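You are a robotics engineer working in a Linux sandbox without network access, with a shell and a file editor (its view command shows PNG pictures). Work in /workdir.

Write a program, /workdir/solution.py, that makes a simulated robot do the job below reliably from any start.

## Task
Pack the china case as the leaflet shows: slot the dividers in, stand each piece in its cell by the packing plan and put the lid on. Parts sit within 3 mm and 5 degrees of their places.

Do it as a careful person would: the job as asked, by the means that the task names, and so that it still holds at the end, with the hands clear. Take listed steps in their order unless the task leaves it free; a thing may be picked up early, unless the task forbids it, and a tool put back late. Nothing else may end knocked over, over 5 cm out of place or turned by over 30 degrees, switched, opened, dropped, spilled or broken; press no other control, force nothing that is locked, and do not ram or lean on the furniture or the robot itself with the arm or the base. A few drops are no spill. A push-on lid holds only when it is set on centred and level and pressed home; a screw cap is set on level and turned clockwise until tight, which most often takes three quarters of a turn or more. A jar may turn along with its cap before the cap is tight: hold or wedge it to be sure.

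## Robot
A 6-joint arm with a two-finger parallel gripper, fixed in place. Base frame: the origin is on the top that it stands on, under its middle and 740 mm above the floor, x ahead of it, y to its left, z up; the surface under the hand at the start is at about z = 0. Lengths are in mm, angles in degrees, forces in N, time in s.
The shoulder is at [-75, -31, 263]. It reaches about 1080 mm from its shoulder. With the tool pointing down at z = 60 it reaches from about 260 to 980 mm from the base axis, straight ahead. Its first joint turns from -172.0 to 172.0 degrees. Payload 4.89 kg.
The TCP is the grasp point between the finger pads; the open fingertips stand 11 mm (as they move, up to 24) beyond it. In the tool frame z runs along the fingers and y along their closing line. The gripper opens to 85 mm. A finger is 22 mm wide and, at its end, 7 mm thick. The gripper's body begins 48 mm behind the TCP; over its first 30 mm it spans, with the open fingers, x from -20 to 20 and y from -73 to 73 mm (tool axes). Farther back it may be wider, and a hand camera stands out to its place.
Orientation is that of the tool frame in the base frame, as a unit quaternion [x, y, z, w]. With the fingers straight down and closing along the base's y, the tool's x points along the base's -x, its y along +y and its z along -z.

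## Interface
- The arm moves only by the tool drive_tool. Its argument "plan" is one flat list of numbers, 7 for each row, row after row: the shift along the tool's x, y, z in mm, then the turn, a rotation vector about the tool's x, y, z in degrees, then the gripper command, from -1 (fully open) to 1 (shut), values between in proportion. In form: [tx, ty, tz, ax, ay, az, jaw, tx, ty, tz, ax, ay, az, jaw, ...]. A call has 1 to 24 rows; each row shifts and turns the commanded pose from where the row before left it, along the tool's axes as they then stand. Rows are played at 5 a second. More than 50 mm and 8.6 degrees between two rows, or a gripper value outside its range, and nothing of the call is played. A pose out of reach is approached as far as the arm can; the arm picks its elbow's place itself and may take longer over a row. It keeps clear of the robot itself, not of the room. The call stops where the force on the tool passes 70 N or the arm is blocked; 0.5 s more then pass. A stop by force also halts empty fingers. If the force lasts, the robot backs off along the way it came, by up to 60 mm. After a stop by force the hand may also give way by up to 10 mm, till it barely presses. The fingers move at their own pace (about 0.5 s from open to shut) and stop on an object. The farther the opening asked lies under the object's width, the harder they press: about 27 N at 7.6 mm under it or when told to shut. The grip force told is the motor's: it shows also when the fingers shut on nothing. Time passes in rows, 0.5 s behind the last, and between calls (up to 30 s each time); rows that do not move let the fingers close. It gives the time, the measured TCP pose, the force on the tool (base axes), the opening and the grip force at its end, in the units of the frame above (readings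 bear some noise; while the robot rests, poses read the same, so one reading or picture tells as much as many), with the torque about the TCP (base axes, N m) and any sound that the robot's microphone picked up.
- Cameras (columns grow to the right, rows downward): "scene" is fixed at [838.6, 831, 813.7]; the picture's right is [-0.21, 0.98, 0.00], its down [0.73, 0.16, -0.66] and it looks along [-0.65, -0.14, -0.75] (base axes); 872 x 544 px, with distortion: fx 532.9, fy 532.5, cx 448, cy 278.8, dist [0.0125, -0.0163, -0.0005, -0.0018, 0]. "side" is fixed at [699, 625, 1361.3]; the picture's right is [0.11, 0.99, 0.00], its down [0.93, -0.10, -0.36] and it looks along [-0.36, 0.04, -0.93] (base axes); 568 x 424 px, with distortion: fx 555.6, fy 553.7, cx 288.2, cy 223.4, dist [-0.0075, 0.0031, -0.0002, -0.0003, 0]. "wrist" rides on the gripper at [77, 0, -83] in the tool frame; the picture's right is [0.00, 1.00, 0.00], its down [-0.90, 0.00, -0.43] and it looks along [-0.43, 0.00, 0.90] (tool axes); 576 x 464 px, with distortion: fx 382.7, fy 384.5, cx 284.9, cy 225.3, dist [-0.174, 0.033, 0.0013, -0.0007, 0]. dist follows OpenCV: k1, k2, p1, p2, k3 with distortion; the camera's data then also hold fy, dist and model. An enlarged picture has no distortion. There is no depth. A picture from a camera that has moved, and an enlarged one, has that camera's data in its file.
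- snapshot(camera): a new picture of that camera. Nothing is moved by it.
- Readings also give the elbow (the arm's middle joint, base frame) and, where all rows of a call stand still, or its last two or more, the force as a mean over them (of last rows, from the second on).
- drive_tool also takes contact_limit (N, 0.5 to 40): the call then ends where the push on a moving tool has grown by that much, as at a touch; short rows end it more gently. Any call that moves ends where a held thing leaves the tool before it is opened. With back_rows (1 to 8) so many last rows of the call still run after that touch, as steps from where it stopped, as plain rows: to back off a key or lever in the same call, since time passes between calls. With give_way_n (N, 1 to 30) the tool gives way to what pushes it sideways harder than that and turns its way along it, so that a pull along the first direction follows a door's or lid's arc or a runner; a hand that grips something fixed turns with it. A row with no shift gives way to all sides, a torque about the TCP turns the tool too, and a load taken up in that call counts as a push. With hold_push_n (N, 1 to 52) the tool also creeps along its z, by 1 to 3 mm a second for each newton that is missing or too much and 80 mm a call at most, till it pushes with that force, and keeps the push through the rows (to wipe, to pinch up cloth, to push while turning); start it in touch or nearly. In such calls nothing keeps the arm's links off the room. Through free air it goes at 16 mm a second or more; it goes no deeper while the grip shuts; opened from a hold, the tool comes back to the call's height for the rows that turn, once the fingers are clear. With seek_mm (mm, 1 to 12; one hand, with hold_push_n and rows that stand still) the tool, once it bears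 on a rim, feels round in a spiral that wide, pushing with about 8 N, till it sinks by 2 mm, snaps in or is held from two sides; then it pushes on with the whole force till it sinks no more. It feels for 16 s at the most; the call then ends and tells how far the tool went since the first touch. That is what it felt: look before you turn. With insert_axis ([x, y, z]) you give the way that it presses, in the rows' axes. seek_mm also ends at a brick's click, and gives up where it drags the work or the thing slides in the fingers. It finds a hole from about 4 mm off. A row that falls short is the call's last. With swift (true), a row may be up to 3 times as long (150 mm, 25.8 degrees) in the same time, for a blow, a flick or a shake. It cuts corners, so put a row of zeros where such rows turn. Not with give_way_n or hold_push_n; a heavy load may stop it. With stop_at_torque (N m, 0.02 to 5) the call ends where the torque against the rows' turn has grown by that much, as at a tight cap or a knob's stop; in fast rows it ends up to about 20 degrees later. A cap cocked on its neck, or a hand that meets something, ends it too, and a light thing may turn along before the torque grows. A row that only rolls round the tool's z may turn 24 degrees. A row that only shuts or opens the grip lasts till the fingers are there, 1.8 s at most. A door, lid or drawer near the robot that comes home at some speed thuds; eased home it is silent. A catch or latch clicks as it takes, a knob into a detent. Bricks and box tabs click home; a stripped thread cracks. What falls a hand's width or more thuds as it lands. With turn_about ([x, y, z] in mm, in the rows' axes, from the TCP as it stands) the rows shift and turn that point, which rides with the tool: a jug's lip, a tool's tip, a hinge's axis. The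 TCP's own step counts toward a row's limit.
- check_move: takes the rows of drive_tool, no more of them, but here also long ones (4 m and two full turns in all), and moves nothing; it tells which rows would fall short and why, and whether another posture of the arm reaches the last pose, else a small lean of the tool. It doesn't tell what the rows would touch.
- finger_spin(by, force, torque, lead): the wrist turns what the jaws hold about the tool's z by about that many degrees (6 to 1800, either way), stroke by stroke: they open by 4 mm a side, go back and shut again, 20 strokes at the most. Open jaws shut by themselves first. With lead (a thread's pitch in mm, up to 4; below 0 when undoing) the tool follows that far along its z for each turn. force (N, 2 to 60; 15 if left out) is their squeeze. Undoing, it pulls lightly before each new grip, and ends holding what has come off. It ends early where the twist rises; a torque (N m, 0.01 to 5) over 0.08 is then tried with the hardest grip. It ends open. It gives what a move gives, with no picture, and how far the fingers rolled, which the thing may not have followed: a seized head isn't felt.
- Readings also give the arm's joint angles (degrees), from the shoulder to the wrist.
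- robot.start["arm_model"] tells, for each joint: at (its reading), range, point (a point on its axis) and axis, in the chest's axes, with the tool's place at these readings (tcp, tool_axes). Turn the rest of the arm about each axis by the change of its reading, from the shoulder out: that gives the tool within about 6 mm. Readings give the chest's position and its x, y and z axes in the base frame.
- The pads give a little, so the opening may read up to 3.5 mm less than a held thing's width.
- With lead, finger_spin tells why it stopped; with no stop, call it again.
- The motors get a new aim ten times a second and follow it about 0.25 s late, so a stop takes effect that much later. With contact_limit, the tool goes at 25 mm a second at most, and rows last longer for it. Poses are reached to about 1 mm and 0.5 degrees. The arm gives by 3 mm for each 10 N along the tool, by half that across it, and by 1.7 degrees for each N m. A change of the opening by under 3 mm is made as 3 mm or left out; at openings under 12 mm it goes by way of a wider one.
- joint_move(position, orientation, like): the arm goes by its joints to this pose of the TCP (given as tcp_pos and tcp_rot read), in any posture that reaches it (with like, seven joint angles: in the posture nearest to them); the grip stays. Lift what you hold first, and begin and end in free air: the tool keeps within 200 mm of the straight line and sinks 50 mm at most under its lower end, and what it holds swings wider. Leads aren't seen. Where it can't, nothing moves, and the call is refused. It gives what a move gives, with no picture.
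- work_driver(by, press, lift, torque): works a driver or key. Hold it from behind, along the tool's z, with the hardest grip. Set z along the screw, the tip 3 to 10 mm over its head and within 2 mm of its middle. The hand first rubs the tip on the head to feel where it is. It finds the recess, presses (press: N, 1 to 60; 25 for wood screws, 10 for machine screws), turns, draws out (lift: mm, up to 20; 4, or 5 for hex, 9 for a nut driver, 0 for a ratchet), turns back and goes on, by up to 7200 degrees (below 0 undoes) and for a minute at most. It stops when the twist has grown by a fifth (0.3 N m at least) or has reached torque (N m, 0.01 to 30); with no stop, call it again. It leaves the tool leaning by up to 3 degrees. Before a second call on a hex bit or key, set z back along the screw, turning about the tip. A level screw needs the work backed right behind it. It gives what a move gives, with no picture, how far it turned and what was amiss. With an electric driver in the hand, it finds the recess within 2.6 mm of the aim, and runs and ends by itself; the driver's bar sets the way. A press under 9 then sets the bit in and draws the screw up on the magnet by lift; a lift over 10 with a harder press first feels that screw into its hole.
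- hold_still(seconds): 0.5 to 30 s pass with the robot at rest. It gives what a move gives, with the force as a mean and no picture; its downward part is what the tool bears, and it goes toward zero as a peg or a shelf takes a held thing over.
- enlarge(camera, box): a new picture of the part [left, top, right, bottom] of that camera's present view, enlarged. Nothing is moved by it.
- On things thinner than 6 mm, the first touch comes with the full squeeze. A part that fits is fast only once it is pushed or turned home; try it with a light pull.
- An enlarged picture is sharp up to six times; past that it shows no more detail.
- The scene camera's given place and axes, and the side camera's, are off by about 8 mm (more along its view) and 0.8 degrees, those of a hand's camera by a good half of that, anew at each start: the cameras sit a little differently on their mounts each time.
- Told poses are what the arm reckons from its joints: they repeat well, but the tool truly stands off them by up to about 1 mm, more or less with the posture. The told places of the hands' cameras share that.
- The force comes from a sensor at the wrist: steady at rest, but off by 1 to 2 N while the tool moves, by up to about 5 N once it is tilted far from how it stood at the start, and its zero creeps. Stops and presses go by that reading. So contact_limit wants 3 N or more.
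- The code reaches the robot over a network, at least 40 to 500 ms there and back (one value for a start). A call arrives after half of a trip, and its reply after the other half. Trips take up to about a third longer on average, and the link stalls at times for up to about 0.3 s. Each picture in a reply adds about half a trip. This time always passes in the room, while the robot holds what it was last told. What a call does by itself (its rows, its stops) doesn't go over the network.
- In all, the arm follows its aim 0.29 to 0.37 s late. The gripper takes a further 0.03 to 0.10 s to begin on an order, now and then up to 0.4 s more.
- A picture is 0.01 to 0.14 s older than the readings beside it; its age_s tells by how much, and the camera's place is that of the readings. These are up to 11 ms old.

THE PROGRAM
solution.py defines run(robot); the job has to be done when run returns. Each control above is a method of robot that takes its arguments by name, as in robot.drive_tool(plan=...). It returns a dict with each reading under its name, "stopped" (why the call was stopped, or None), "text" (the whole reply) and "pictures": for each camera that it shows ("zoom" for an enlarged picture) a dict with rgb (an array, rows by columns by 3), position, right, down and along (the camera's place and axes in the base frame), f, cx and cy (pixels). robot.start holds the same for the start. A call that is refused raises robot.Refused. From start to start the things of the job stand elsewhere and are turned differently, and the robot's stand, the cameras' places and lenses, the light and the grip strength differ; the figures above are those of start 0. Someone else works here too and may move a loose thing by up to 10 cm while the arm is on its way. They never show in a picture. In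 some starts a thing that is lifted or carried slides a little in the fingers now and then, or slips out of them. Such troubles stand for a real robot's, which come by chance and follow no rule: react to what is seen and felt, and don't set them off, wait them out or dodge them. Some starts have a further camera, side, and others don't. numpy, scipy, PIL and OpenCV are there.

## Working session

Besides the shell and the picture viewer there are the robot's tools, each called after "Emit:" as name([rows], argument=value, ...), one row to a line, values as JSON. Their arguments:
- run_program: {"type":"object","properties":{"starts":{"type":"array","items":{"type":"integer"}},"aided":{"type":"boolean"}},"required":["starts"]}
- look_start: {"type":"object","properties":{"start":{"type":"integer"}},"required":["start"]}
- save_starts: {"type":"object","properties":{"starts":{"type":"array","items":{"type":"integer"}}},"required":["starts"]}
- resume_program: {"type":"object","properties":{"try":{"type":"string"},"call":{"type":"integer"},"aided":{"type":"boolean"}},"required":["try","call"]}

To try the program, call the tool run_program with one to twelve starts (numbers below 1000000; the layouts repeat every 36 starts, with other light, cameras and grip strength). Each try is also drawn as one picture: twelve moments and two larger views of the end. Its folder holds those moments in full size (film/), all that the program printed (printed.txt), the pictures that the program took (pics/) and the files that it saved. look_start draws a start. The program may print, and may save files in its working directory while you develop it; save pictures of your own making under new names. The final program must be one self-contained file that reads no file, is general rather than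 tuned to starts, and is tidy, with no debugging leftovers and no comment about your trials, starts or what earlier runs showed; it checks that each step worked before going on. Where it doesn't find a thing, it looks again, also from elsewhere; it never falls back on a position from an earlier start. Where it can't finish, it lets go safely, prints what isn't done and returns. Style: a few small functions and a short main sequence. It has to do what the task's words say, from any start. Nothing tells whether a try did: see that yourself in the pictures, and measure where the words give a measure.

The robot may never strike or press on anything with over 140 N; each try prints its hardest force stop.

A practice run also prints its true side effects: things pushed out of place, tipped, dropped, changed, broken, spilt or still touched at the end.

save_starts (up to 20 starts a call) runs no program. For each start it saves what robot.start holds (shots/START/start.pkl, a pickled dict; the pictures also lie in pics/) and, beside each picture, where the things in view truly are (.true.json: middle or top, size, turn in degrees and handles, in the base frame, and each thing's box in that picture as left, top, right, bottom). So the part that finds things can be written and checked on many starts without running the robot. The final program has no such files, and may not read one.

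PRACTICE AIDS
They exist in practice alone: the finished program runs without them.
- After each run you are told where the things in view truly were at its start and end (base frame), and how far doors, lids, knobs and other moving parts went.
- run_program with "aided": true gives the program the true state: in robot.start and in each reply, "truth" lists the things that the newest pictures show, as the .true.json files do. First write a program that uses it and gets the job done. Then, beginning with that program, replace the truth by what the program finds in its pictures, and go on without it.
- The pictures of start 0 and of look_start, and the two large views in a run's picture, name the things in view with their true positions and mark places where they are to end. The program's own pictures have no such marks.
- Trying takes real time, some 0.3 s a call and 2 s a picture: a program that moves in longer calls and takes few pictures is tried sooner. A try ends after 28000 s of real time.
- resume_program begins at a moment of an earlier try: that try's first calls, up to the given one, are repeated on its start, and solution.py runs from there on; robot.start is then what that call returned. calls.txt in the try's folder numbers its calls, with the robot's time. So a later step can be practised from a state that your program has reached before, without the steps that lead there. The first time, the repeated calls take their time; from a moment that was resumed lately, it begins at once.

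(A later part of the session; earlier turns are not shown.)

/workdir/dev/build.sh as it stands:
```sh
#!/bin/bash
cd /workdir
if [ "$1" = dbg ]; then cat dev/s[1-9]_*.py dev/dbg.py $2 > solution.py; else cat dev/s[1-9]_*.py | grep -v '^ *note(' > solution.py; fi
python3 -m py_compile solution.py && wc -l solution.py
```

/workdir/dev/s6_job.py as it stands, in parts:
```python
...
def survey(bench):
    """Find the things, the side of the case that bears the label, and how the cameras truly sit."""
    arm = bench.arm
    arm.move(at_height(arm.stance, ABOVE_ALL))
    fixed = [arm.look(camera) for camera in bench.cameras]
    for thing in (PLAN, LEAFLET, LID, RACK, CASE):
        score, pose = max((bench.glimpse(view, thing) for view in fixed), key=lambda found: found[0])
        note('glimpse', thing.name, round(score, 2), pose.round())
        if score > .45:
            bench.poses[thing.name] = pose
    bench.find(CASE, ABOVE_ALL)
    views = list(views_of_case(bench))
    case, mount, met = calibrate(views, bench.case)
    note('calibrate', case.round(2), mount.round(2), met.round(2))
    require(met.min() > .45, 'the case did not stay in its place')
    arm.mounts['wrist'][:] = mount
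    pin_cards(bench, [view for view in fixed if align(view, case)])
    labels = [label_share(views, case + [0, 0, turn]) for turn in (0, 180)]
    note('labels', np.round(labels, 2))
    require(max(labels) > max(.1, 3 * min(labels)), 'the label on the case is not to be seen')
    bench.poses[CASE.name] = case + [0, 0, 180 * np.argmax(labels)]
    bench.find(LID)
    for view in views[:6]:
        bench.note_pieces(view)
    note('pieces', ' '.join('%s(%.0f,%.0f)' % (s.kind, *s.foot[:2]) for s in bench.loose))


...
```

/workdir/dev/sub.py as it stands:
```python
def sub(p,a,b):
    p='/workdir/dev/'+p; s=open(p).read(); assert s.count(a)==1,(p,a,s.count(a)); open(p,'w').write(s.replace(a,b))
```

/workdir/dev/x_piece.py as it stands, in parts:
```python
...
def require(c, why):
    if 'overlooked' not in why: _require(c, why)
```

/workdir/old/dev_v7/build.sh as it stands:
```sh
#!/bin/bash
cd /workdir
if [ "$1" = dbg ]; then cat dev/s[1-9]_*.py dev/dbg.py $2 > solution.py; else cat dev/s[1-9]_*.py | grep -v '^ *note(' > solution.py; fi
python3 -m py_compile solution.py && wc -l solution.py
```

View /workdir/v/a.png

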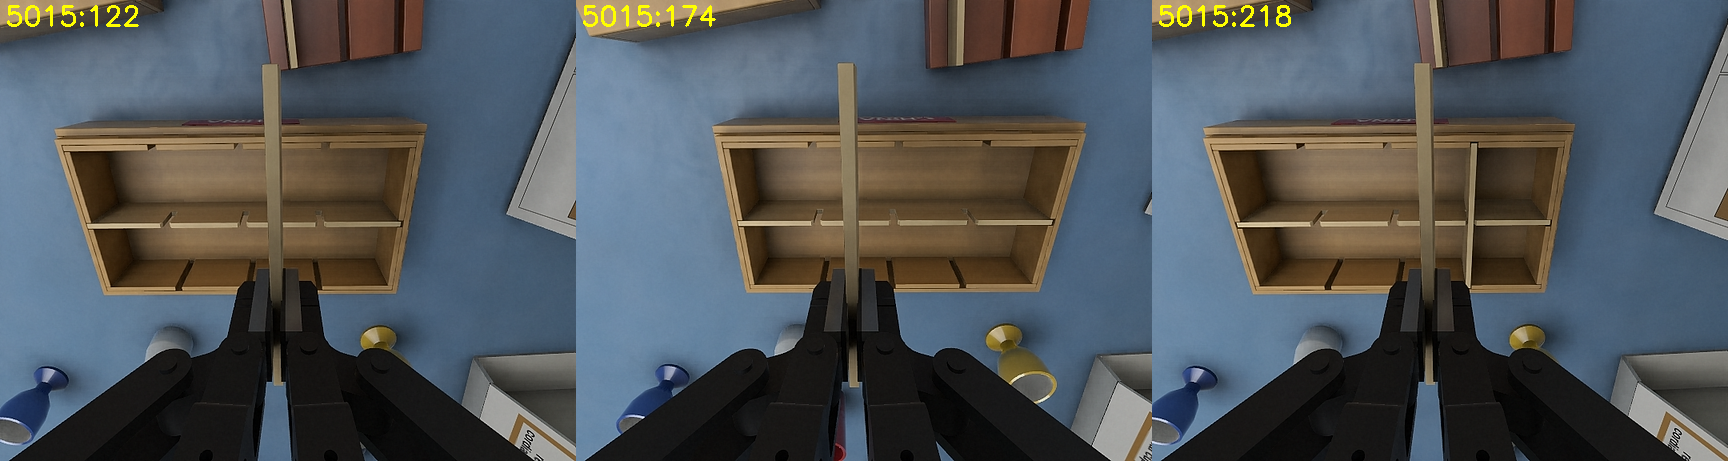

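```bash
cd /workdir && python3 - <<'E'
exec(open('/workdir/dev/sub.py').read())
sub('/workdir/dev/s6_job.py',"require(met.min() > .45, 'the case did not stay in its place')","require(np.sum(met < .45) <= 1, 'the case did not stay in its place')")
E
cat dev/sub.py; grep -n "did not stay" dev/s6_job.py; dev/build.sh dbg
```

```text
def sub(p,a,b):
    p='/workdir/dev/'+p; s=open(p).read(); assert s.count(a)==1,(p,a,s.count(a)); open(p,'w').write(s.replace(a,b))
46:    require(met.min() > .45, 'the case did not stay in its place')
1491 solution.pyTraceback (most recent call last):
  File "<stdin>", line 2, in <module>
  File "<string>", line 2, in sub
FileNotFoundError: [Errno 2] No such file or directory: '/workdir/dev//workdir/dev/s6_job.py'
```

```bash
cd /workdir && python3 - <<'E'
exec(open('/workdir/dev/sub.py').read())
sub('s6_job.py',"require(met.min() > .45, 'the case did not stay in its place')","require(np.sum(met < .45) <= 1, 'the case did not stay in its place')")
E
dev/build.sh dbg; grep -n "did not stay" solution.py
```

```text
1491 solution.py
1283:    require(np.sum(met < .45) <= 1, 'the case did not stay in its place')
```

Emit:
run_program(starts=[5016,5017,5018,5019,5020,5021,5022,5023,5024,5025,5026,5029], aided=true)

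```text
start 5016: the program ran to its end; ended at 675 s after 567 calls; force stops 0; side effects: none; picture: runs/045_start5016/film.png
truly, at the start (base frame, mm): china case middle [700.0, -192.0, 25.0], turned -117.0 degrees; long divider middle [493.0, 76.0, 26.0], turned -43.0 degrees; short divider middle [392.0, 74.0, 26.0], turned -43.0 degrees; short divider middle [499.0, -25.0, 26.0], turned -43.0 degrees; short divider middle [469.0, 50.0, 26.0], turned -43.0 degrees; egg cup middle [842.0, -265.0, 31.0], turned -60.0 degrees; egg cup middle [963.0, -517.0, 31.0], turned -38.0 degrees; egg cup middle [940.0, -213.0, 31.0], turned -43.0 degrees; egg cup middle [720.0, -549.0, 31.0], turned -87.0 degrees; cordial cup middle [746.0, -388.0, 32.0], turned -109.0 degrees; cordial cup middle [909.0, -357.0, 32.0], turned 61.0 degrees; salt shaker middle [1029.0, -316.0, 33.0], turned -129.0 degrees; pepper shaker middle [683.0, -456.0, 33.0], turned 84.0 degrees; china case lid middle [347.0, -79.0, 33.0], turned 150.0 degrees; divider rack middle [469.0, 50.0, 9.0], turned -43.0 degrees; leaflet middle [774.0, 143.0, 133.0], turned -44.0 degrees
truly, at the end (base frame, mm): china case middle [700.0, -192.0, 25.0], turned -117.0 degrees; long divider middle [699.0, -192.0, 29.0], turned -117.0 degrees; short divider middle [725.0, -143.0, 29.0], turned 153.0 degrees; short divider middle [674.0, -242.0, 29.0], turned 153.0 degrees; short divider middle [700.0, -192.0, 29.0], turned 153.0 degrees; egg cup middle [762.0, -131.0, 39.0], turned -15.0 degrees; egg cup middle [687.0, -281.0, 39.0], turned -3.0 degrees; egg cup middle [711.0, -229.0, 39.0], turned 0.0 degrees; egg cup middle [687.0, -155.0, 39.0], turned -50.0 degrees; cordial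 cup middle [713.0, -106.0, 40.0], turned -153.0 degrees; cordial cup middle [662.0, -206.0, 40.0], turned 46.0 degrees; salt shaker middle [637.0, -255.0, 41.0], turned -106.0 degrees; pepper shaker middle [738.0, -182.0, 41.0], turned 133.0 degrees; china case lid middle [700.0, -193.0, 73.0], turned 63.0 degrees; leaflet middle [774.0, 143.0, 133.0], turned -44.0 degrees

start 5017: the program ran to its end; ended at 684 s after 559 calls; force stops 0; side effects: none; picture: runs/045_start5017/film.png
truly, at the start (base frame, mm): china case middle [581.0, -175.0, 25.0], turned -112.0 degrees; long divider middle [483.0, 164.0, 26.0], turned -36.0 degrees; short divider middle [383.0, 150.0, 26.0], turned -36.0 degrees; short divider middle [502.0, 64.0, 26.0], turned -36.0 degrees; short divider middle [463.0, 135.0, 26.0], turned -36.0 degrees; egg cup middle [866.0, -131.0, 31.0], turned 147.0 degrees; egg cup middle [955.0, -337.0, 31.0], turned 139.0 degrees; egg cup middle [863.0, -568.0, 31.0], turned -161.0 degrees; egg cup middle [747.0, -256.0, 31.0], turned -19.0 degrees; cordial cup middle [710.0, -596.0, 32.0], turned -56.0 degrees; cordial cup middle [882.0, -306.0, 32.0], turned -28.0 degrees; salt shaker middle [752.0, -383.0, 33.0], turned -141.0 degrees; pepper shaker middle [836.0, -216.0, 33.0], turned 79.0 degrees; china case lid middle [331.0, -47.0, 33.0], turned -56.0 degrees; leaflet middle [718.0, 181.0, 133.0], turned -49.0 degrees; divider rack middle [463.0, 135.0, 9.0], turned -36.0 degrees
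truly, at the end (base frame, mm): china case middle [582.0, -174.0, 25.0], turned -112.0 degrees; long divider middle [582.0, -174.0, 29.0], turned -112.0 degrees; short divider middle [603.0, -122.0, 29.0], turned 158.0 degrees; short divider middle [562.0, -226.0, 29.0], turned 159.0 degrees; short divider middle [582.0, -174.0, 29.0], turned 158.0 degrees; egg cup middle [578.0, -262.0, 39.0], turned -169.0 degrees; egg cup middle [639.0, -107.0, 39.0], turned 131.0 degrees; egg cup middle [566.0, -139.0, 39.0], turned 165.0 degrees; egg cup middle [597.0, -211.0, 39.0], turned -66.0 degrees; cordial cup middle [546.0, -190.0, 40.0], turned -12.0 degrees; cordial cup middle [587.0, -85.0, 40.0], turned 17.0 degrees; salt shaker middle [525.0, -243.0, 41.0], turned -95.0 degrees; pepper shaker middle [618.0, -159.0, 41.0], turned 34.0 degrees; china case lid middle [581.0, -174.0, 73.0], turned -112.0 degrees; leaflet middle [718.0, 181.0, 133.0], turned -49.0 degrees

start 5018: the program ran to its end; ended at 678 s after 563 calls; force stops 0; side effects: none; picture: runs/045_start5018/film.png
truly, at the start (base frame, mm): china case middle [604.0, -180.0, 25.0], turned -46.0 degrees; long divider middle [497.0, 162.0, 26.0], turned -22.0 degrees; short divider middle [403.0, 125.0, 26.0], turned -22.0 degrees; short divider middle [539.0, 70.0, 26.0], turned -22.0 degrees; short divider middle [484.0, 130.0, 26.0], turned -22.0 degrees; egg cup middle [789.0, -269.0, 31.0], turned -61.0 degrees; egg cup middle [560.0, -396.0, 31.0], turned 44.0 degrees; egg cup middle [677.0, -499.0, 31.0], turned -31.0 degrees; egg cup middle [706.0, -321.0, 31.0], turned -88.0 degrees; cordial cup middle [759.0, -169.0, 32.0], turned -127.0 degrees; cordial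 cup middle [893.0, -163.0, 32.0], turned 66.0 degrees; salt shaker middle [748.0, -44.0, 33.0], turned 14.0 degrees; pepper shaker middle [502.0, -247.0, 33.0], turned 152.0 degrees; china case lid middle [306.0, -146.0, 33.0], turned -61.0 degrees; leaflet middle [751.0, 176.0, 133.0], turned -44.0 degrees; divider rack middle [484.0, 130.0, 9.0], turned -22.0 degrees
truly, at the end (base frame, mm): china case middle [605.0, -180.0, 25.0], turned -46.0 degrees; long divider middle [605.0, -180.0, 29.0], turned 134.0 degrees; short divider middle [566.0, -140.0, 29.0], turned 44.0 degrees; short divider middle [644.0, -220.0, 29.0], turned 44.0 degrees; short divider middle [605.0, -181.0, 29.0], turned 44.0 degrees; egg cup middle [566.0, -101.0, 39.0], turned -16.0 degrees; egg cup middle [683.0, -222.0, 39.0], turned 89.0 degrees; egg cup middle [644.0, -181.0, 39.0], turned -74.0 degrees; egg cup middle [565.0, -180.0, 39.0], turned -133.0 degrees; cordial cup middle [526.0, -140.0, 40.0], turned -172.0 degrees; cordial cup middle [604.0, -220.0, 40.0], turned 21.0 degrees; salt shaker middle [643.0, -260.0, 41.0], turned 59.0 degrees; pepper shaker middle [605.0, -141.0, 41.0], turned 174.0 degrees; china case lid middle [605.0, -181.0, 73.0], turned -46.0 degrees

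start 5019: the program ran to its end; ended at 653 s after 565 calls; force stops 1, the hardest at 70 N; side effects: none; picture: runs/045_start5019/film.png
truly, at the start (base frame, mm): china case middle [616.0, -242.0, 25.0], turned -40.0 degrees; long divider middle [503.0, 134.0, 26.0], turned -37.0 degrees; short divider middle [403.0, 123.0, 26.0], turned -37.0 degrees; short divider middle [519.0, 35.0, 26.0], turned -37.0 degrees; short divider middle [482.0, 107.0, 26.0], turned -37.0 degrees; egg cup middle [966.0, -340.0, 31.0], turned -137.0 degrees; egg cup middle [821.0, -269.0, 31.0], turned -177.0 degrees; egg cup middle [920.0, -272.0, 31.0], turned 57.0 degrees; egg cup middle [838.0, -492.0, 31.0], turned -39.0 degrees; cordial cup middle [892.0, -406.0, 32.0], turned 82.0 degrees; cordial cup middle [608.0, -424.0, 32.0], turned 35.0 degrees; salt shaker middle [753.0, -382.0, 33.0], turned 158.0 degrees; pepper shaker middle [694.0, -446.0, 33.0], turned 20.0 degrees; china case lid middle [301.0, -84.0, 33.0], turned -49.0 degrees; leaflet middle [690.0, 188.0, 133.0], turned -50.0 degrees; divider rack middle [482.0, 107.0, 9.0], turned -37.0 degrees
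truly, at the end (base frame, mm): china case middle [616.0, -242.0, 25.0], turned -40.0 degrees; long divider middle [616.0, -242.0, 29.0], turned -40.0 degrees; short divider middle [573.0, -205.0, 29.0], turned 50.0 degrees; short divider middle [658.0, -278.0, 29.0], turned 50.0 degrees; short divider middle [616.0, -242.0, 29.0], turned 50.0 degrees; egg cup middle [698.0, -275.0, 39.0], turned -161.0 degrees; egg cup middle [570.0, -166.0, 39.0], turned 139.0 degrees; egg cup middle [656.0, -239.0, 39.0], turned 72.0 degrees; egg cup middle [576.0, -246.0, 39.0], turned -47.0 degrees; cordial cup middle [619.0, -282.0, 40.0], turned 81.0 degrees; cordial cup middle [533.0, -210.0, 40.0], turned -10.0 degrees; salt shaker middle [661.0, -318.0, 41.0], turned -149.0 degrees; pepper shaker middle [612.0, -202.0, 41.0], turned -25.0 degrees; china case lid middle [615.0, -242.0, 73.0], turned -40.0 degrees

start 5020: the program ran to its end; ended at 833 s after 639 calls; force stops 0; side effects: none; picture: runs/045_start5020/film.png
truly, at the start (base frame, mm): china case middle [585.0, -261.0, 25.0], turned -179.0 degrees; long divider middle [854.0, -426.0, 26.0], turned 155.0 degrees; short divider middle [950.0, -393.0, 26.0], turned 155.0 degrees; short divider middle [817.0, -332.0, 26.0], turned 155.0 degrees; short divider middle [869.0, -395.0, 26.0], turned 155.0 degrees; egg cup middle [652.0, -142.0, 31.0], turned 159.0 degrees; egg cup middle [323.0, -311.0, 31.0], turned -99.0 degrees; egg cup middle [188.0, -274.0, 31.0], turned -117.0 degrees; egg cup middle [446.0, -454.0, 31.0], turned 136.0 degrees; cordial cup middle [478.0, -100.0, 32.0], turned -175.0 degrees; cordial cup middle [250.0, -17.0, 32.0], turned -59.0 degrees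; salt shaker middle [251.0, -397.0, 33.0], turned 39.0 degrees; pepper shaker middle [137.0, -371.0, 33.0], turned 164.0 degrees; china case lid middle [901.0, -99.0, 33.0], turned 176.0 degrees; packing plan middle [284.0, -598.0, 113.0], turned 172.0 degrees
truly, at the end (base frame, mm): china case middle [585.0, -261.0, 25.0], turned -179.0 degrees; long divider middle [586.0, -262.0, 29.0], turned -179.0 degrees; short divider middle [530.0, -262.0, 29.0], turned 91.0 degrees; short divider middle [642.0, -261.0, 29.0], turned 91.0 degrees; short divider middle [586.0, -261.0, 29.0], turned 91.0 degrees; egg cup middle [671.0, -288.0, 39.0], turned 118.0 degrees; egg cup middle [502.0, -289.0, 39.0], turned -141.0 degrees; egg cup middle [613.0, -234.0, 39.0], turned -109.0 degrees; egg cup middle [557.0, -290.0, 39.0], turned -180.0 degrees; cordial cup middle [668.0, -232.0, 40.0], turned -130.0 degrees; cordial cup middle [557.0, -234.0, 40.0], turned -44.0 degrees; salt shaker middle [501.0, -235.0, 41.0], turned 83.0 degrees; pepper shaker middle [614.0, -288.0, 41.0], turned -151.0 degrees; china case lid middle [586.0, -262.0, 73.0], turned -179.0 degrees; divider rack middle [869.0, -394.0, 9.0], turned 155.0 degrees

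start 5021: the program ran to its end; ended at 692 s after 564 calls; force stops 0; side effects: none; picture: runs/045_start5021/film.png
truly, at the start (base frame, mm): china case middle [639.0, -198.0, 25.0], turned -50.0 degrees; long divider middle [456.0, 91.0, 26.0], turned -36.0 degrees; short divider middle [356.0, 78.0, 26.0], turned -36.0 degrees; short divider middle [474.0, -8.0, 26.0], turned -36.0 degrees; short divider middle [435.0, 63.0, 26.0], turned -36.0 degrees; egg cup middle [753.0, -134.0, 31.0], turned 116.0 degrees; egg cup middle [656.0, -499.0, 31.0], turned 2.0 degrees; egg cup middle [782.0, -338.0, 31.0], turned -165.0 degrees; egg cup middle [913.0, -248.0, 31.0], turned 123.0 degrees; cordial cup middle [804.0, -475.0, 32.0], turned -28.0 degrees; cordial cup middle [705.0, -571.0, 32.0], turned 138.0 degrees; salt shaker middle [973.0, -398.0, 33.0], turned -39.0 degrees; pepper shaker middle [486.0, -244.0, 33.0], turned 4.0 degrees; china case lid middle [308.0, -71.0, 33.0], turned 129.0 degrees; divider rack middle [435.0, 63.0, 9.0], turned -36.0 degrees; leaflet middle [695.0, 146.0, 133.0], turned -46.0 degrees
truly, at the end (base frame, mm): china case middle [639.0, -198.0, 25.0], turned -50.0 degrees; long divider middle [639.0, -198.0, 29.0], turned 130.0 degrees; short divider middle [603.0, -155.0, 29.0], turned 40.0 degrees; short divider middle [675.0, -240.0, 29.0], turned 40.0 degrees; short divider middle [639.0, -197.0, 29.0], turned 40.0 degrees; egg cup middle [607.0, -116.0, 39.0], turned 160.0 degrees; egg cup middle [715.0, -245.0, 39.0], turned 48.0 degrees; egg cup middle [600.0, -195.0, 39.0], turned -120.0 degrees; egg cup middle [677.0, -202.0, 39.0], turned 168.0 degrees; cordial cup middle [563.0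, -152.0, 40.0], turned 16.0 degrees; cordial cup middle [635.0, -237.0, 40.0], turned 94.0 degrees; salt shaker middle [671.0, -281.0, 41.0], turned -74.0 degrees; pepper shaker middle [642.0, -159.0, 41.0], turned 53.0 degrees; china case lid middle [638.0, -199.0, 73.0], turned 130.0 degrees; leaflet middle [695.0, 146.0, 133.0], turned -46.0 degrees

start 5022: the program ran to its end; ended at 640 s after 577 calls; force stops 0; side effects: none; picture: runs/045_start5022/film.png
truly, at the start (base frame, mm): china case middle [629.0, -244.0, 25.0], turned -69.0 degrees; long divider middle [531.0, 112.0, 26.0], turned -45.0 degrees; short divider middle [430.0, 114.0, 26.0], turned -45.0 degrees; short divider middle [532.0, 10.0, 26.0], turned -45.0 degrees; short divider middle [506.0, 87.0, 26.0], turned -45.0 degrees; egg cup middle [895.0, -433.0, 31.0], turned 25.0 degrees; egg cup middle [518.0, -425.0, 31.0], turned -28.0 degrees; egg cup middle [803.0, -582.0, 31.0], turned 20.0 degrees; egg cup middle [897.0, -339.0, 31.0], turned -50.0 degrees; cordial cup middle [996.0, -361.0, 32.0], turned 155.0 degrees; cordial cup middle [745.0, -433.0, 32.0], turned -35.0 degrees; salt shaker middle [849.0, -222.0, 33.0], turned -39.0 degrees; pepper shaker middle [808.0, -328.0, 33.0], turned 93.0 degrees; china case lid middle [307.0, -142.0, 33.0], turned -19.0 degrees
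truly, at the end (base frame, mm): china case middle [630.0, -244.0, 25.0], turned -70.0 degrees; long divider middle [630.0, -243.0, 29.0], turned -70.0 degrees; short divider middle [610.0, -191.0, 29.0], turned 20.0 degrees; short divider middle [649.0, -296.0, 29.0], turned 20.0 degrees; short divider middle [630.0, -244.0, 29.0], turned 20.0 degrees; egg cup middle [627.0, -156.0, 39.0], turned -30.0 degrees; egg cup middle [685.0, -312.0, 39.0], turned -73.0 degrees; egg cup middle [666.0, -260.0, 39.0], turned -35.0 degrees; egg cup middle [594.0, -227.0, 39.0], turned -130.0 degrees; cordial cup middle [612.0, -280.0, 40.0], turned 92.0 degrees; cordial cup middle [575.0, -174.0, 40.0], turned -80.0 degrees; salt shaker middle [632.0, -332.0, 41.0], turned -88.0 degrees; pepper shaker middle [646.0, -208.0, 41.0], turned 48.0 degrees; china case lid middle [630.0, -244.0, 73.0], turned -70.0 degrees

start 5023: the program ran to its end; ended at 656 s after 555 calls; force stops 0; side effects: none; picture: runs/045_start5023/film.png
truly, at the start (base frame, mm): china case middle [647.0, -148.0, 25.0], turned -55.0 degrees; long divider middle [458.0, 149.0, 26.0], turned -52.0 degrees; short divider middle [357.0, 163.0, 26.0], turned -52.0 degrees; short divider middle [447.0, 48.0, 26.0], turned -52.0 degrees; short divider middle [430.0, 127.0, 26.0], turned -52.0 degrees; egg cup middle [690.0, 15.0, 31.0], turned 52.0 degrees; egg cup middle [830.0, -493.0, 31.0], turned -141.0 degrees; egg cup middle [872.0, -143.0, 31.0], turned -109.0 degrees; egg cup middle [705.0, -444.0, 31.0], turned 153.0 degrees; cordial cup middle [928.0, -233.0, 32.0], turned 110.0 degrees; cordial cup middle [554.0, -379.0, 32.0], turned -158.0 degrees; salt shaker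 middle [851.0, -366.0, 33.0], turned 169.0 degrees; pepper shaker middle [920.0, -325.0, 33.0], turned 66.0 degrees; china case lid middle [291.0, -37.0, 33.0], turned -63.0 degrees; divider rack middle [430.0, 127.0, 9.0], turned -52.0 degrees
truly, at the end (base frame, mm): china case middle [648.0, -147.0, 25.0], turned -54.0 degrees; long divider middle [648.0, -147.0, 29.0], turned -54.0 degrees; short divider middle [648.0, -147.0, 29.0], turned 36.0 degrees; short divider middle [681.0, -192.0, 29.0], turned 36.0 degrees; egg cup middle [719.0, -197.0, 39.0], turned 6.0 degrees; egg cup middle [621.0, -63.0, 39.0], turned -135.0 degrees; egg cup middle [686.0, -153.0, 39.0], turned -154.0 degrees; egg cup middle [610.0, -141.0, 39.0], turned -169.0 degrees; cordial cup middle [576.0, -95.0, 40.0], turned 154.0 degrees; cordial cup middle [643.0, -186.0, 40.0], turned -113.0 degrees; salt shaker middle [673.0, -231.0, 41.0], turned 124.0 degrees; pepper shaker middle [654.0, -107.0, 41.0], turned 51.0 degrees; china case lid middle [648.0, -146.0, 73.0], turned -54.0 degrees; leaflet middle [754.0, 173.0, 133.0], turned -45.0 degrees

start 5024: the program ran to its end; ended at 668 s after 587 calls; force stops 0; side effects: none; picture: runs/045_start5024/film.png
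truly, at the start (base frame, mm): china case middle [548.0, -203.0, 25.0], turned 22.0 degrees; long divider middle [498.0, 125.0, 26.0], turned -44.0 degrees; short divider middle [396.0, 126.0, 26.0], turned -44.0 degrees; short divider middle [501.0, 24.0, 26.0], turned -44.0 degrees; short divider middle [473.0, 100.0, 26.0], turned -44.0 degrees; egg cup middle [827.0, -471.0, 31.0], turned 48.0 degrees; egg cup middle [931.0, -376.0, 31.0], turned 20.0 degrees; egg cup middle [689.0, -354.0, 31.0], turned -7.0 degrees; egg cup middle [811.0, -98.0, 31.0], turned -11.0 degrees; cordial cup middle [745.0, -218.0, 32.0], turned -123.0 degrees; cordial cup middle [577.0, -475.0, 32.0], turned -76.0 degrees; salt shaker middle [820.0, -296.0, 33.0], turned 4.0 degrees; pepper shaker middle [778.0, -539.0, 33.0], turned -115.0 degrees; china case lid middle [290.0, -50.0, 33.0], turned -60.0 degrees; divider rack middle [473.0, 100.0, 9.0], turned -44.0 degrees; leaflet middle [735.0, 185.0, 133.0], turned -45.0 degrees
truly, at the end (base frame, mm): china case middle [549.0, -205.0, 25.0], turned 22.0 degrees; long divider middle [549.0, -205.0, 29.0], turned 22.0 degrees; short divider middle [497.0, -226.0, 29.0], turned -68.0 degrees; short divider middle [601.0, -185.0, 29.0], turned -68.0 degrees; short divider middle [548.0, -206.0, 29.0], turned -68.0 degrees; egg cup middle [460.0, -211.0, 39.0], turned 49.0 degrees; egg cup middle [616.0, -148.0, 39.0], turned -25.0 degrees; egg cup middle [565.0, -169.0, 39.0], turned -53.0 degrees; egg cup middle [534.0, -243.0, 39.0], turned -56.0 degrees; cordial cup middle [585.0, -222.0, 40.0], turned -77.0 degrees; cordial cup middle [481.0, -262.0, 40.0], turned -112.0 degrees; salt shaker middle [637.0, -199.0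, 41.0], turned 48.0 degrees; pepper shaker middle [512.0, -191.0, 41.0], turned -70.0 degrees; china case lid middle [548.0, -206.0, 73.0], turned 22.0 degrees; divider rack middle [473.0, 100.0, 9.0], turned -44.0 degrees

start 5025: the program ran to its end; ended at 612 s after 528 calls; force stops 0; side effects: none; picture: runs/045_start5025/film.png
truly, at the start (base frame, mm): china case middle [514.0, -196.0, 25.0], turned -34.0 degrees; long divider middle [510.0, 113.0, 26.0], turned -53.0 degrees; short divider middle [410.0, 129.0, 26.0], turned -53.0 degrees; short divider middle [499.0, 13.0, 26.0], turned -53.0 degrees; short divider middle [482.0, 92.0, 26.0], turned -53.0 degrees; egg cup middle [501.0, -381.0, 31.0], turned 157.0 degrees; egg cup middle [849.0, -423.0, 31.0], turned 18.0 degrees; egg cup middle [813.0, -170.0, 31.0], turned 163.0 degrees; egg cup middle [741.0, -379.0, 31.0], turned -96.0 degrees; cordial cup middle [810.0, -330.0, 32.0], turned 140.0 degrees; cordial cup middle [700.0, -275.0, 32.0], turned 56.0 degrees; salt shaker middle [761.0, -238.0, 33.0], turned -166.0 degrees; pepper shaker middle [743.0, -126.0, 33.0], turned -147.0 degrees; china case lid middle [264.0, -98.0, 33.0], turned 30.0 degrees
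truly, at the end (base frame, mm): china case middle [514.0, -195.0, 25.0], turned -35.0 degrees; long divider middle [514.0, -195.0, 29.0], turned 145.0 degrees; short divider middle [468.0, -163.0, 29.0], turned -125.0 degrees; short divider middle [560.0, -227.0, 29.0], turned -125.0 degrees; short divider middle [514.0, -195.0, 29.0], turned -124.0 degrees; egg cup middle [462.0, -126.0, 39.0], turned -155.0 degrees; egg cup middle [599.0, -219.0, 39.0], turned -26.0 degrees; egg cup middle [476.0, -203.0, 39.0], turned -152.0 degrees; egg cup middle [552.0, -188.0, 39.0], turned -140.0 degrees; cordial cup middle [521.0, -234.0, 40.0], turned -176.0 degrees; cordial cup middle [428.0, -170.0, 40.0], turned 11.0 degrees; salt shaker middle [568.0, -266.0, 41.0], turned -125.0 degrees; pepper shaker middle [508.0, -157.0, 41.0], turned -102.0 degrees; china case lid middle [514.0, -195.0, 73.0], turned -35.0 degrees; divider rack middle [482.0, 92.0, 9.0], turned -53.0 degrees

start 5026: the program ran to its end; ended at 683 s after 525 calls; force stops 0; side effects: none; picture: runs/045_start5026/film.png
truly, at the start (base frame, mm): china case middle [691.0, 165.0, 25.0], turned -46.0 degrees; long divider middle [929.0, 245.0, 26.0], turned -148.0 degrees; short divider middle [955.0, 343.0, 26.0], turned -148.0 degrees; short divider middle [830.0, 267.0, 26.0], turned -148.0 degrees; short divider middle [911.0, 275.0, 26.0], turned -148.0 degrees; egg cup middle [420.0, 38.0, 31.0], turned -50.0 degrees; egg cup middle [423.0, -299.0, 31.0], turned -105.0 degrees; egg cup middle [229.0, -64.0, 31.0], turned -80.0 degrees; egg cup middle [330.0, 68.0, 31.0], turned 75.0 degrees; cordial cup middle [499.0, -59.0, 32.0], turned -91.0 degrees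; cordial cup middle [552.0, 112.0, 32.0], turned 47.0 degrees; salt shaker middle [272.0, -158.0, 33.0], turned -37.0 degrees; pepper shaker middle [589.0, 24.0, 33.0], turned -45.0 degrees; china case lid middle [768.0, 462.0, 33.0], turned -161.0 degrees; packing plan middle [647.0, -137.0, 113.0], turned -141.0 degrees
truly, at the end (base frame, mm): china case middle [693.0, 166.0, 25.0], turned -46.0 degrees; long divider middle [693.0, 166.0, 29.0], turned 134.0 degrees; short divider middle [733.0, 126.0, 29.0], turned -136.0 degrees; short divider middle [654.0, 206.0, 29.0], turned -136.0 degrees; short divider middle [693.0, 166.0, 29.0], turned -136.0 degrees; egg cup middle [653.0, 245.0, 39.0], turned -95.0 degrees; egg cup middle [771.0, 126.0, 39.0], turned -149.0 degrees; egg cup middle [733.0, 165.0, 39.0], turned -95.0 degrees; egg cup middle [654.0, 167.0, 39.0], turned 121.0 degrees; cordial cup middle [614.0, 206.0, 40.0], turned -47.0 degrees; cordial cup middle [693.0, 127.0, 40.0], turned 91.0 degrees; salt shaker middle [731.0, 86.0, 41.0], turned -62.0 degrees; pepper shaker middle [694.0, 205.0, 41.0], turned -90.0 degrees; china case lid middle [694.0, 166.0, 73.0], turned 134.0 degrees; leaflet middle [987.0, 62.0, 133.0], turned -135.0 degrees; packing plan middle [647.0, -137.0, 113.0], turned -141.0 degrees

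start 5029: the program ran to its end; ended at 638 s after 526 calls; force stops 0; side effects: none; picture: runs/045_start5029/film.png
truly, at the start (base frame, mm): china case middle [617.0, -220.0, 25.0], turned -45.0 degrees; long divider middle [484.0, 96.0, 26.0], turned -44.0 degrees; short divider middle [383.0, 95.0, 26.0], turned -44.0 degrees; short divider middle [489.0, -5.0, 26.0], turned -44.0 degrees; short divider middle [460.0, 70.0, 26.0], turned -44.0 degrees; egg cup middle [867.0, -324.0, 31.0], turned 91.0 degrees; egg cup middle [565.0, -547.0, 31.0], turned -166.0 degrees; egg cup middle [695.0, -597.0, 31.0], turned -112.0 degrees; egg cup middle [534.0, -472.0, 31.0], turned 14.0 degrees; cordial cup middle [741.0, -453.0, 32.0], turned -88.0 degrees; cordial cup middle [540.0, -354.0, 32.0], turned 1.0 degrees; salt shaker middle [930.0, -573.0, 33.0], turned -45.0 degrees; pepper shaker middle [1010.0, -379.0, 33.0], turned -92.0 degrees; china case lid middle [347.0, -84.0, 33.0], turned -51.0 degrees; divider rack middle [460.0, 70.0, 9.0], turned -44.0 degrees; leaflet middle [698.0, 100.0, 133.0], turned -50.0 degrees
truly, at the end (base frame, mm): china case middle [617.0, -219.0, 25.0], turned -45.0 degrees; long divider middle [617.0, -219.0, 29.0], turned 135.0 degrees; short divider middle [577.0, -179.0, 29.0], turned 45.0 degrees; short divider middle [657.0, -258.0, 29.0], turned 45.0 degrees; short divider middle [617.0, -218.0, 29.0], turned 45.0 degrees; egg cup middle [696.0, -260.0, 39.0], turned 136.0 degrees; egg cup middle [577.0, -142.0, 39.0], turned -121.0 degrees; egg cup middle [656.0, -220.0, 39.0], turned -66.0 degrees; egg cup middle [577.0, -219.0, 39.0], turned 58.0 degrees; cordial cup middle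 [537.0, -180.0, 40.0], turned -132.0 degrees; cordial cup middle [618.0, -258.0, 40.0], turned -44.0 degrees; salt shaker middle [656.0, -298.0, 41.0], turned -30.0 degrees; pepper shaker middle [617.0, -179.0, 41.0], turned -77.0 degrees; china case lid middle [616.0, -219.0, 73.0], turned -45.0 degrees; leaflet middle [698.0, 100.0, 133.0], turned -50.0 degrees
```

```bash
cd /workdir && python3 dev/ver.py 045; grep -n -B6 -A6 "70 N\|force on the tool\|STOP.*force" runs/045_start5019/log.txt | cut -c1-230 | head -50
```

```text
5016 n8+4 piece 2.3 div 1.0 lid 1.0 z73 tilt 0 | 
5017 n8+4 piece 1.7 div 1.0 lid 1.0 z73 tilt 0 | 
5018 n8+4 piece 1.2 div 1.0 lid 1.0 z73 tilt 0 | 373:pepper shaker is no longer there
5019 n8+4 piece 1.5 div 1.0 lid 1.0 z73 tilt 0 | 392:salt shaker is no longer there; 510:lid SLIP
5020 n8+4 piece 1.6 div 1.4 lid 1.4 z73 tilt 0 | 374:yellow egg cup is no longer there
5021 n8+4 piece 1.5 div 1.0 lid 1.4 z73 tilt 0 | 375:pepper shaker is no longer there
5022 n8+4 piece 1.4 div 1.0 lid 0.0 z73 tilt 0 | 291:yellow egg cup is no longer there; 433:salt shaker SLIP
5023 n8+4 piece 1.8 div 0.3 lid 1.0 z73 tilt 0 | 243:yellow egg cup is no longer there
5024 n8+4 piece 1.6 div 1.4 lid 1.4 z73 tilt 0 | 467:cordial cup is no longer there
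5025 n8+4 piece 2.2 div 0.2 lid 0.0 z73 tilt 0 | 
5026 n8+4 piece 2.0 div 1.1 lid 1.0 z73 tilt 0 | 
5029 n8+4 piece 2.2 div 1.0 lid 1.0 z73 tilt 0 | 
67-# still [ 0.13 -0.66  0.07] [0.81]
68-# slid long divider [ 0.7 -0.  -0.  -0. ] 0.75 0
69-83 t87 r1  [ 591.6 -221.8  170.6] h-40.2 F [0.6, 0.5, 0.1] T [-0.07, 0.09, 0.0] o 3.9  | long divider [ 30.9  -0.3 -25.6] yaw 0 tilt 3
70-84 t91 r14 contact=4 [ 591.5 -221.4  104.7] h-40.2 F [0.4, 0.8, 0.8] T [-0.13, 0.07, 0.01] o 3.9  | long divider [ 31.2  -0.5 -24.7] yaw 0 tilt 3
71-85 t92 r2  [ 592.2 -221.2  105.2] h-40.7 F [0.0, 0.6, 0.3] T [-0.09, 0.02, 0.01] o 3.9  | long divider [ 30.2  -0.1 -25.2] yaw -0 tilt 3
72-86 t93 r2  [ 591.7 -221.9  104.4] h-40.6 F [0.2, 0.9, 0.0] T [-0.13, 0.01, 0.01] o 3.9  | long divider [ 30.8  -0.1 -24.4] yaw -0 tilt 3
73:87 t96 r24 contact=3 [ 592.4 -222.2   85.6] h-40.5 F [0.5, 0.5, -0.4] T [-0.16, -0.05, 0.04] o 3.9 stopped in row 12: the force on the tool changed b | long divider [ 30.   -0.4 -24.6] yaw -1 tilt 3
74-88 t102 r24 hold_pu=3.5 insert_=[0.001876823925703384, -0.0006923039214215041, 0.9999979991216146] [ 591.4 -222.2   73.6] h-40.3 F [0.8, 0.8, 0.9] T [-0.13, 0.01, 0.06] o 3.9  | long divider [ 30.8   0.2 -24.6] yaw 0 tilt 3
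75:89 t104 r13 contact=3 [ 591.7 -222.1   58.9] h-40.3 F [0.6, 0.7, -0.2] T [-0.08, 0.06, 0.03] o 3.9 stopped in row 10: the force on the tool changed b | long divider [ 30.6  -0.1 -24.9] yaw 0 tilt 3
76-# wiggled 1 7.9
77-# seated 7.9
78-90 t105 r1  [ 591.7 -222.1   58.9] h-40.3 F [0.7, 0.4, 0.1] T [-0.05, 0.1, 0.01] o 14.1  
79-91 t107 r6  [ 591.7 -221.3  169.9] h-40.3 F [-0.5, 0.3, 0.1] T [-0.05, -0.07, 0.01] o 14.1  
80-92 t108 r1  [ 591.7 -221.2  170.1] h-40.3 F [-0.5, 0.3, -0.2] T [-0.06, -0.07, 0.0] o 0.0  
81-95 t110 r2  [ 626.5 -252.   170.3] h-40.3 F [-0.4, 0.8, 0.0] T [-0.12, -0.04, 0.0] o 0.0  
--
107-# still [-0.26 -0.11  0.03] [0.9]
108-# slid short divider [-0.2  0.  -0.  -0. ] 0.86 0
109-126 t148 r2  [ 589.2 -184.5  169.9] h49.5 F [-0.2, 0.1, -0.1] T [-0.01, -0.04, 0.02] o 3.9  | short divider [-26.1  -1.  -24.9] yaw -1 tilt 4
110-127 t151 r13 contact=4 [ 588.7 -184.7  105.3] h49.5 F [-0.3, 0.8, 0.5] T [-0.11, -0.05, 0.02] o 3.9  | short divider [-25.6  -1.2 -25.3] yaw 0 tilt 4
111-128 t152 r2  [ 589.  -184.4  105.4] h49.5 F [-0.2, 0.8, -0.1] T [-0.12, 0.0, 0.01] o 3.9  | short divider [-26.1  -1.2 -25.4] yaw 0 tilt 5
112-129 t154 r2  [ 589.1 -185.1  104.6] h49.9 F [0.0, 0.3, 0.3] T [-0.06, 0.0, 0.02] o 3.9  | short divider [-25.6  -0.5 -25.6] yaw 0 tilt 4
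113:130 t156 r24 contact=3 [ 588.9 -185.2   92.6] h49.9 F [0.4, 0.7, -0.5] T [-0.12, 0.06, 0.01] o 3.9 stopped in row 8: the force on the tool changed by | short divider [-25.4  -0.6 -24.6] yaw 0 tilt 4
114-131 t161 r24 hold_pu=3.5 insert_=[0.0008433809583765516, -0.0018126695005865696, 0.9999980014669233] [ 588.6 -185.6   82.6] h49.4 F [-1.5, -1.1, 0.4] T [-0.19, 0.11, 0.03] o 3.9  | short divider [-26.3  -0.7 -24.6] yaw -0 tilt
115:132 t162 r17 contact=3 [ 588.8 -185.6   82.2] h49.5 F [0.0, 0.4, 0.0] T [-0.05, 0.0, 0.01] o 3.9 stopped in row 3: the force on the tool changed by | short divider [-25.8  -1.2 -25.2] yaw -1 tilt 4
116-# wiggled 1 31.2
117-133 t168 r24 hold_pu=3.5 insert_=[-0.005307824841780222, 0.0019559354541300146, 0.9999840005279826] [ 589.5 -185.2   72.8] h49.7 F [-1.2, -0.6, 0.5] T [-0.14, -0.06, 0.03] o 3.9  | short divider [-25.8  -0.2 -24.8] yaw 0 tilt 
118:134 t170 r12 contact=3 [ 589.6 -184.9   65.1] h49.7 F [0.5, 0.3, -2.1] T [-0.16, 0.0, 0.03] o 3.9 stopped in row 6: the force on the tool changed by | short divider [-26.1  -0.3 -25.1] yaw 0 tilt 4
119-# wiggled 1.6 14.1
120-135 t175 r24 hold_pu=3.5 insert_=[0.0016815924680672592, -0.003631438972707153, 0.9999919924168187] [ 588.8 -185.8   58.4] h49.7 F [-1.4, -1.3, 0.8] T [-0.23, 0.11, 0.02] o 3.9  | short divider [-25.6  -1.  -24.4] yaw 0 tilt 3
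121:136 t177 r5 contact=3 [ 588.6 -185.5   56.5] h49.7 F [0.0, -0.1, 0.6] T [-0.21, 0.07, 0.05] o 3.9 stopped in row 4: the force on the tool changed by | short divider [-25.7  -1.4 -24.5] yaw 0 tilt 3
122-# wiggled 2.4 5.5
123-# seated 5.5
124-137 t178 r1  [ 589.7 -184.5   56.1] h49.7 F [0.0, 0.1, 0.0] T [-0.02, 0.01, 0.01] o 14.1  
125-138 t180 r6  [ 589.7 -185.   170.2] h49.7 F [0.3, 0.7, -0.4] T [-0.09, 0.06, -0.01] o 14.1  
126-139 t181 r1  [ 589.6 -185.   170.3] h49.7 F [0.6, 1.0, -0.6] T [-0.14, 0.09, -0.01] o 0.0  
127-142 t182 r1  [ 582.2 -193.1  170.3] h49.7 F [0.5, 0.8, 0.0] T [-0.11, 0.09, -0.01] o 0.0  
--
154-# slid short divider [-0. -0.  0. -0.] 0.9 0
155-173 t217 r2  [ 632.3 -220.7  169.8] h49.8 F [0.0, 0.7, -0.6] T [-0.11, 0.0, 0.0] o 3.9  | short divider [-26.   -0.7 -20.8] yaw 0 tilt 0
156-174 t221 r13 contact=4 [ 631.2 -221.7  104.7] h49.8 F [0.0, 1.1, 0.2] T [-0.16, 0.0, 0.01] o 3.9  | short divider [-26.   -0.7 -20.7] yaw 0 tilt 0
157-175 t222 r2  [ 632.4 -222.   105.2] h50.1 F [0.4, 0.9, -0.8] T [-0.14, 0.06, 0.03] o 3.9  | short divider [-25.9  -0.3 -21.2] yaw -0 tilt 0
158-176 t223 r2  [ 632.4 -221.9  104.9] h49.8 F [0.3, 1.1, -0.3] T [-0.15, 0.05, 0.02] o 3.9  | short divider [-25.9  -0.4 -20.9] yaw 0 tilt 0
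159-177 t228 r24 contact=3 [ 632.8 -221.4   57.1] h49.8 F [-0.1, 1.0, 0.1] T [-0.11, 0.01, 0.02] o 3.9  | short divider [-26.6  -0.5 -21.1] yaw 0 tilt 0
160:178 t230 r4 contact=3 [ 632.6 -221.4   50.1] h49.8 F [0.3, 0.9, 1.0] T [-0.1, 0.01, 0.01] o 3.9 stopped in row 4: the force on the tool changed by | long divider [-26.4  -0.6 -21.1] yaw -90 tilt 0
161-# seated -0.9
162-179 t232 r1  [ 632.6 -221.4   50.1] h49.8 F [0.3, 0.8, 0.7] T [-0.12, 0.05, 0.01] o 14.1  
163-180 t233 r6  [ 631.7 -222.2  170.3] h49.8 F [0.2, 1.0, -0.4] T [-0.14, 0.03, 0.01] o 14.1  
164-181 t235 r1  [ 631.7 -222.3  170.4] h49.8 F [0.0, 1.0, -0.7] T [-0.14, 0.0, -0.01] o 0.0  
165-184 t236 r1  [ 626.2 -229.   170.2] h49.8 F [-0.1, 1.5, 0.3] T [-0.22, 0.0, 0.02] o 0.0  
```

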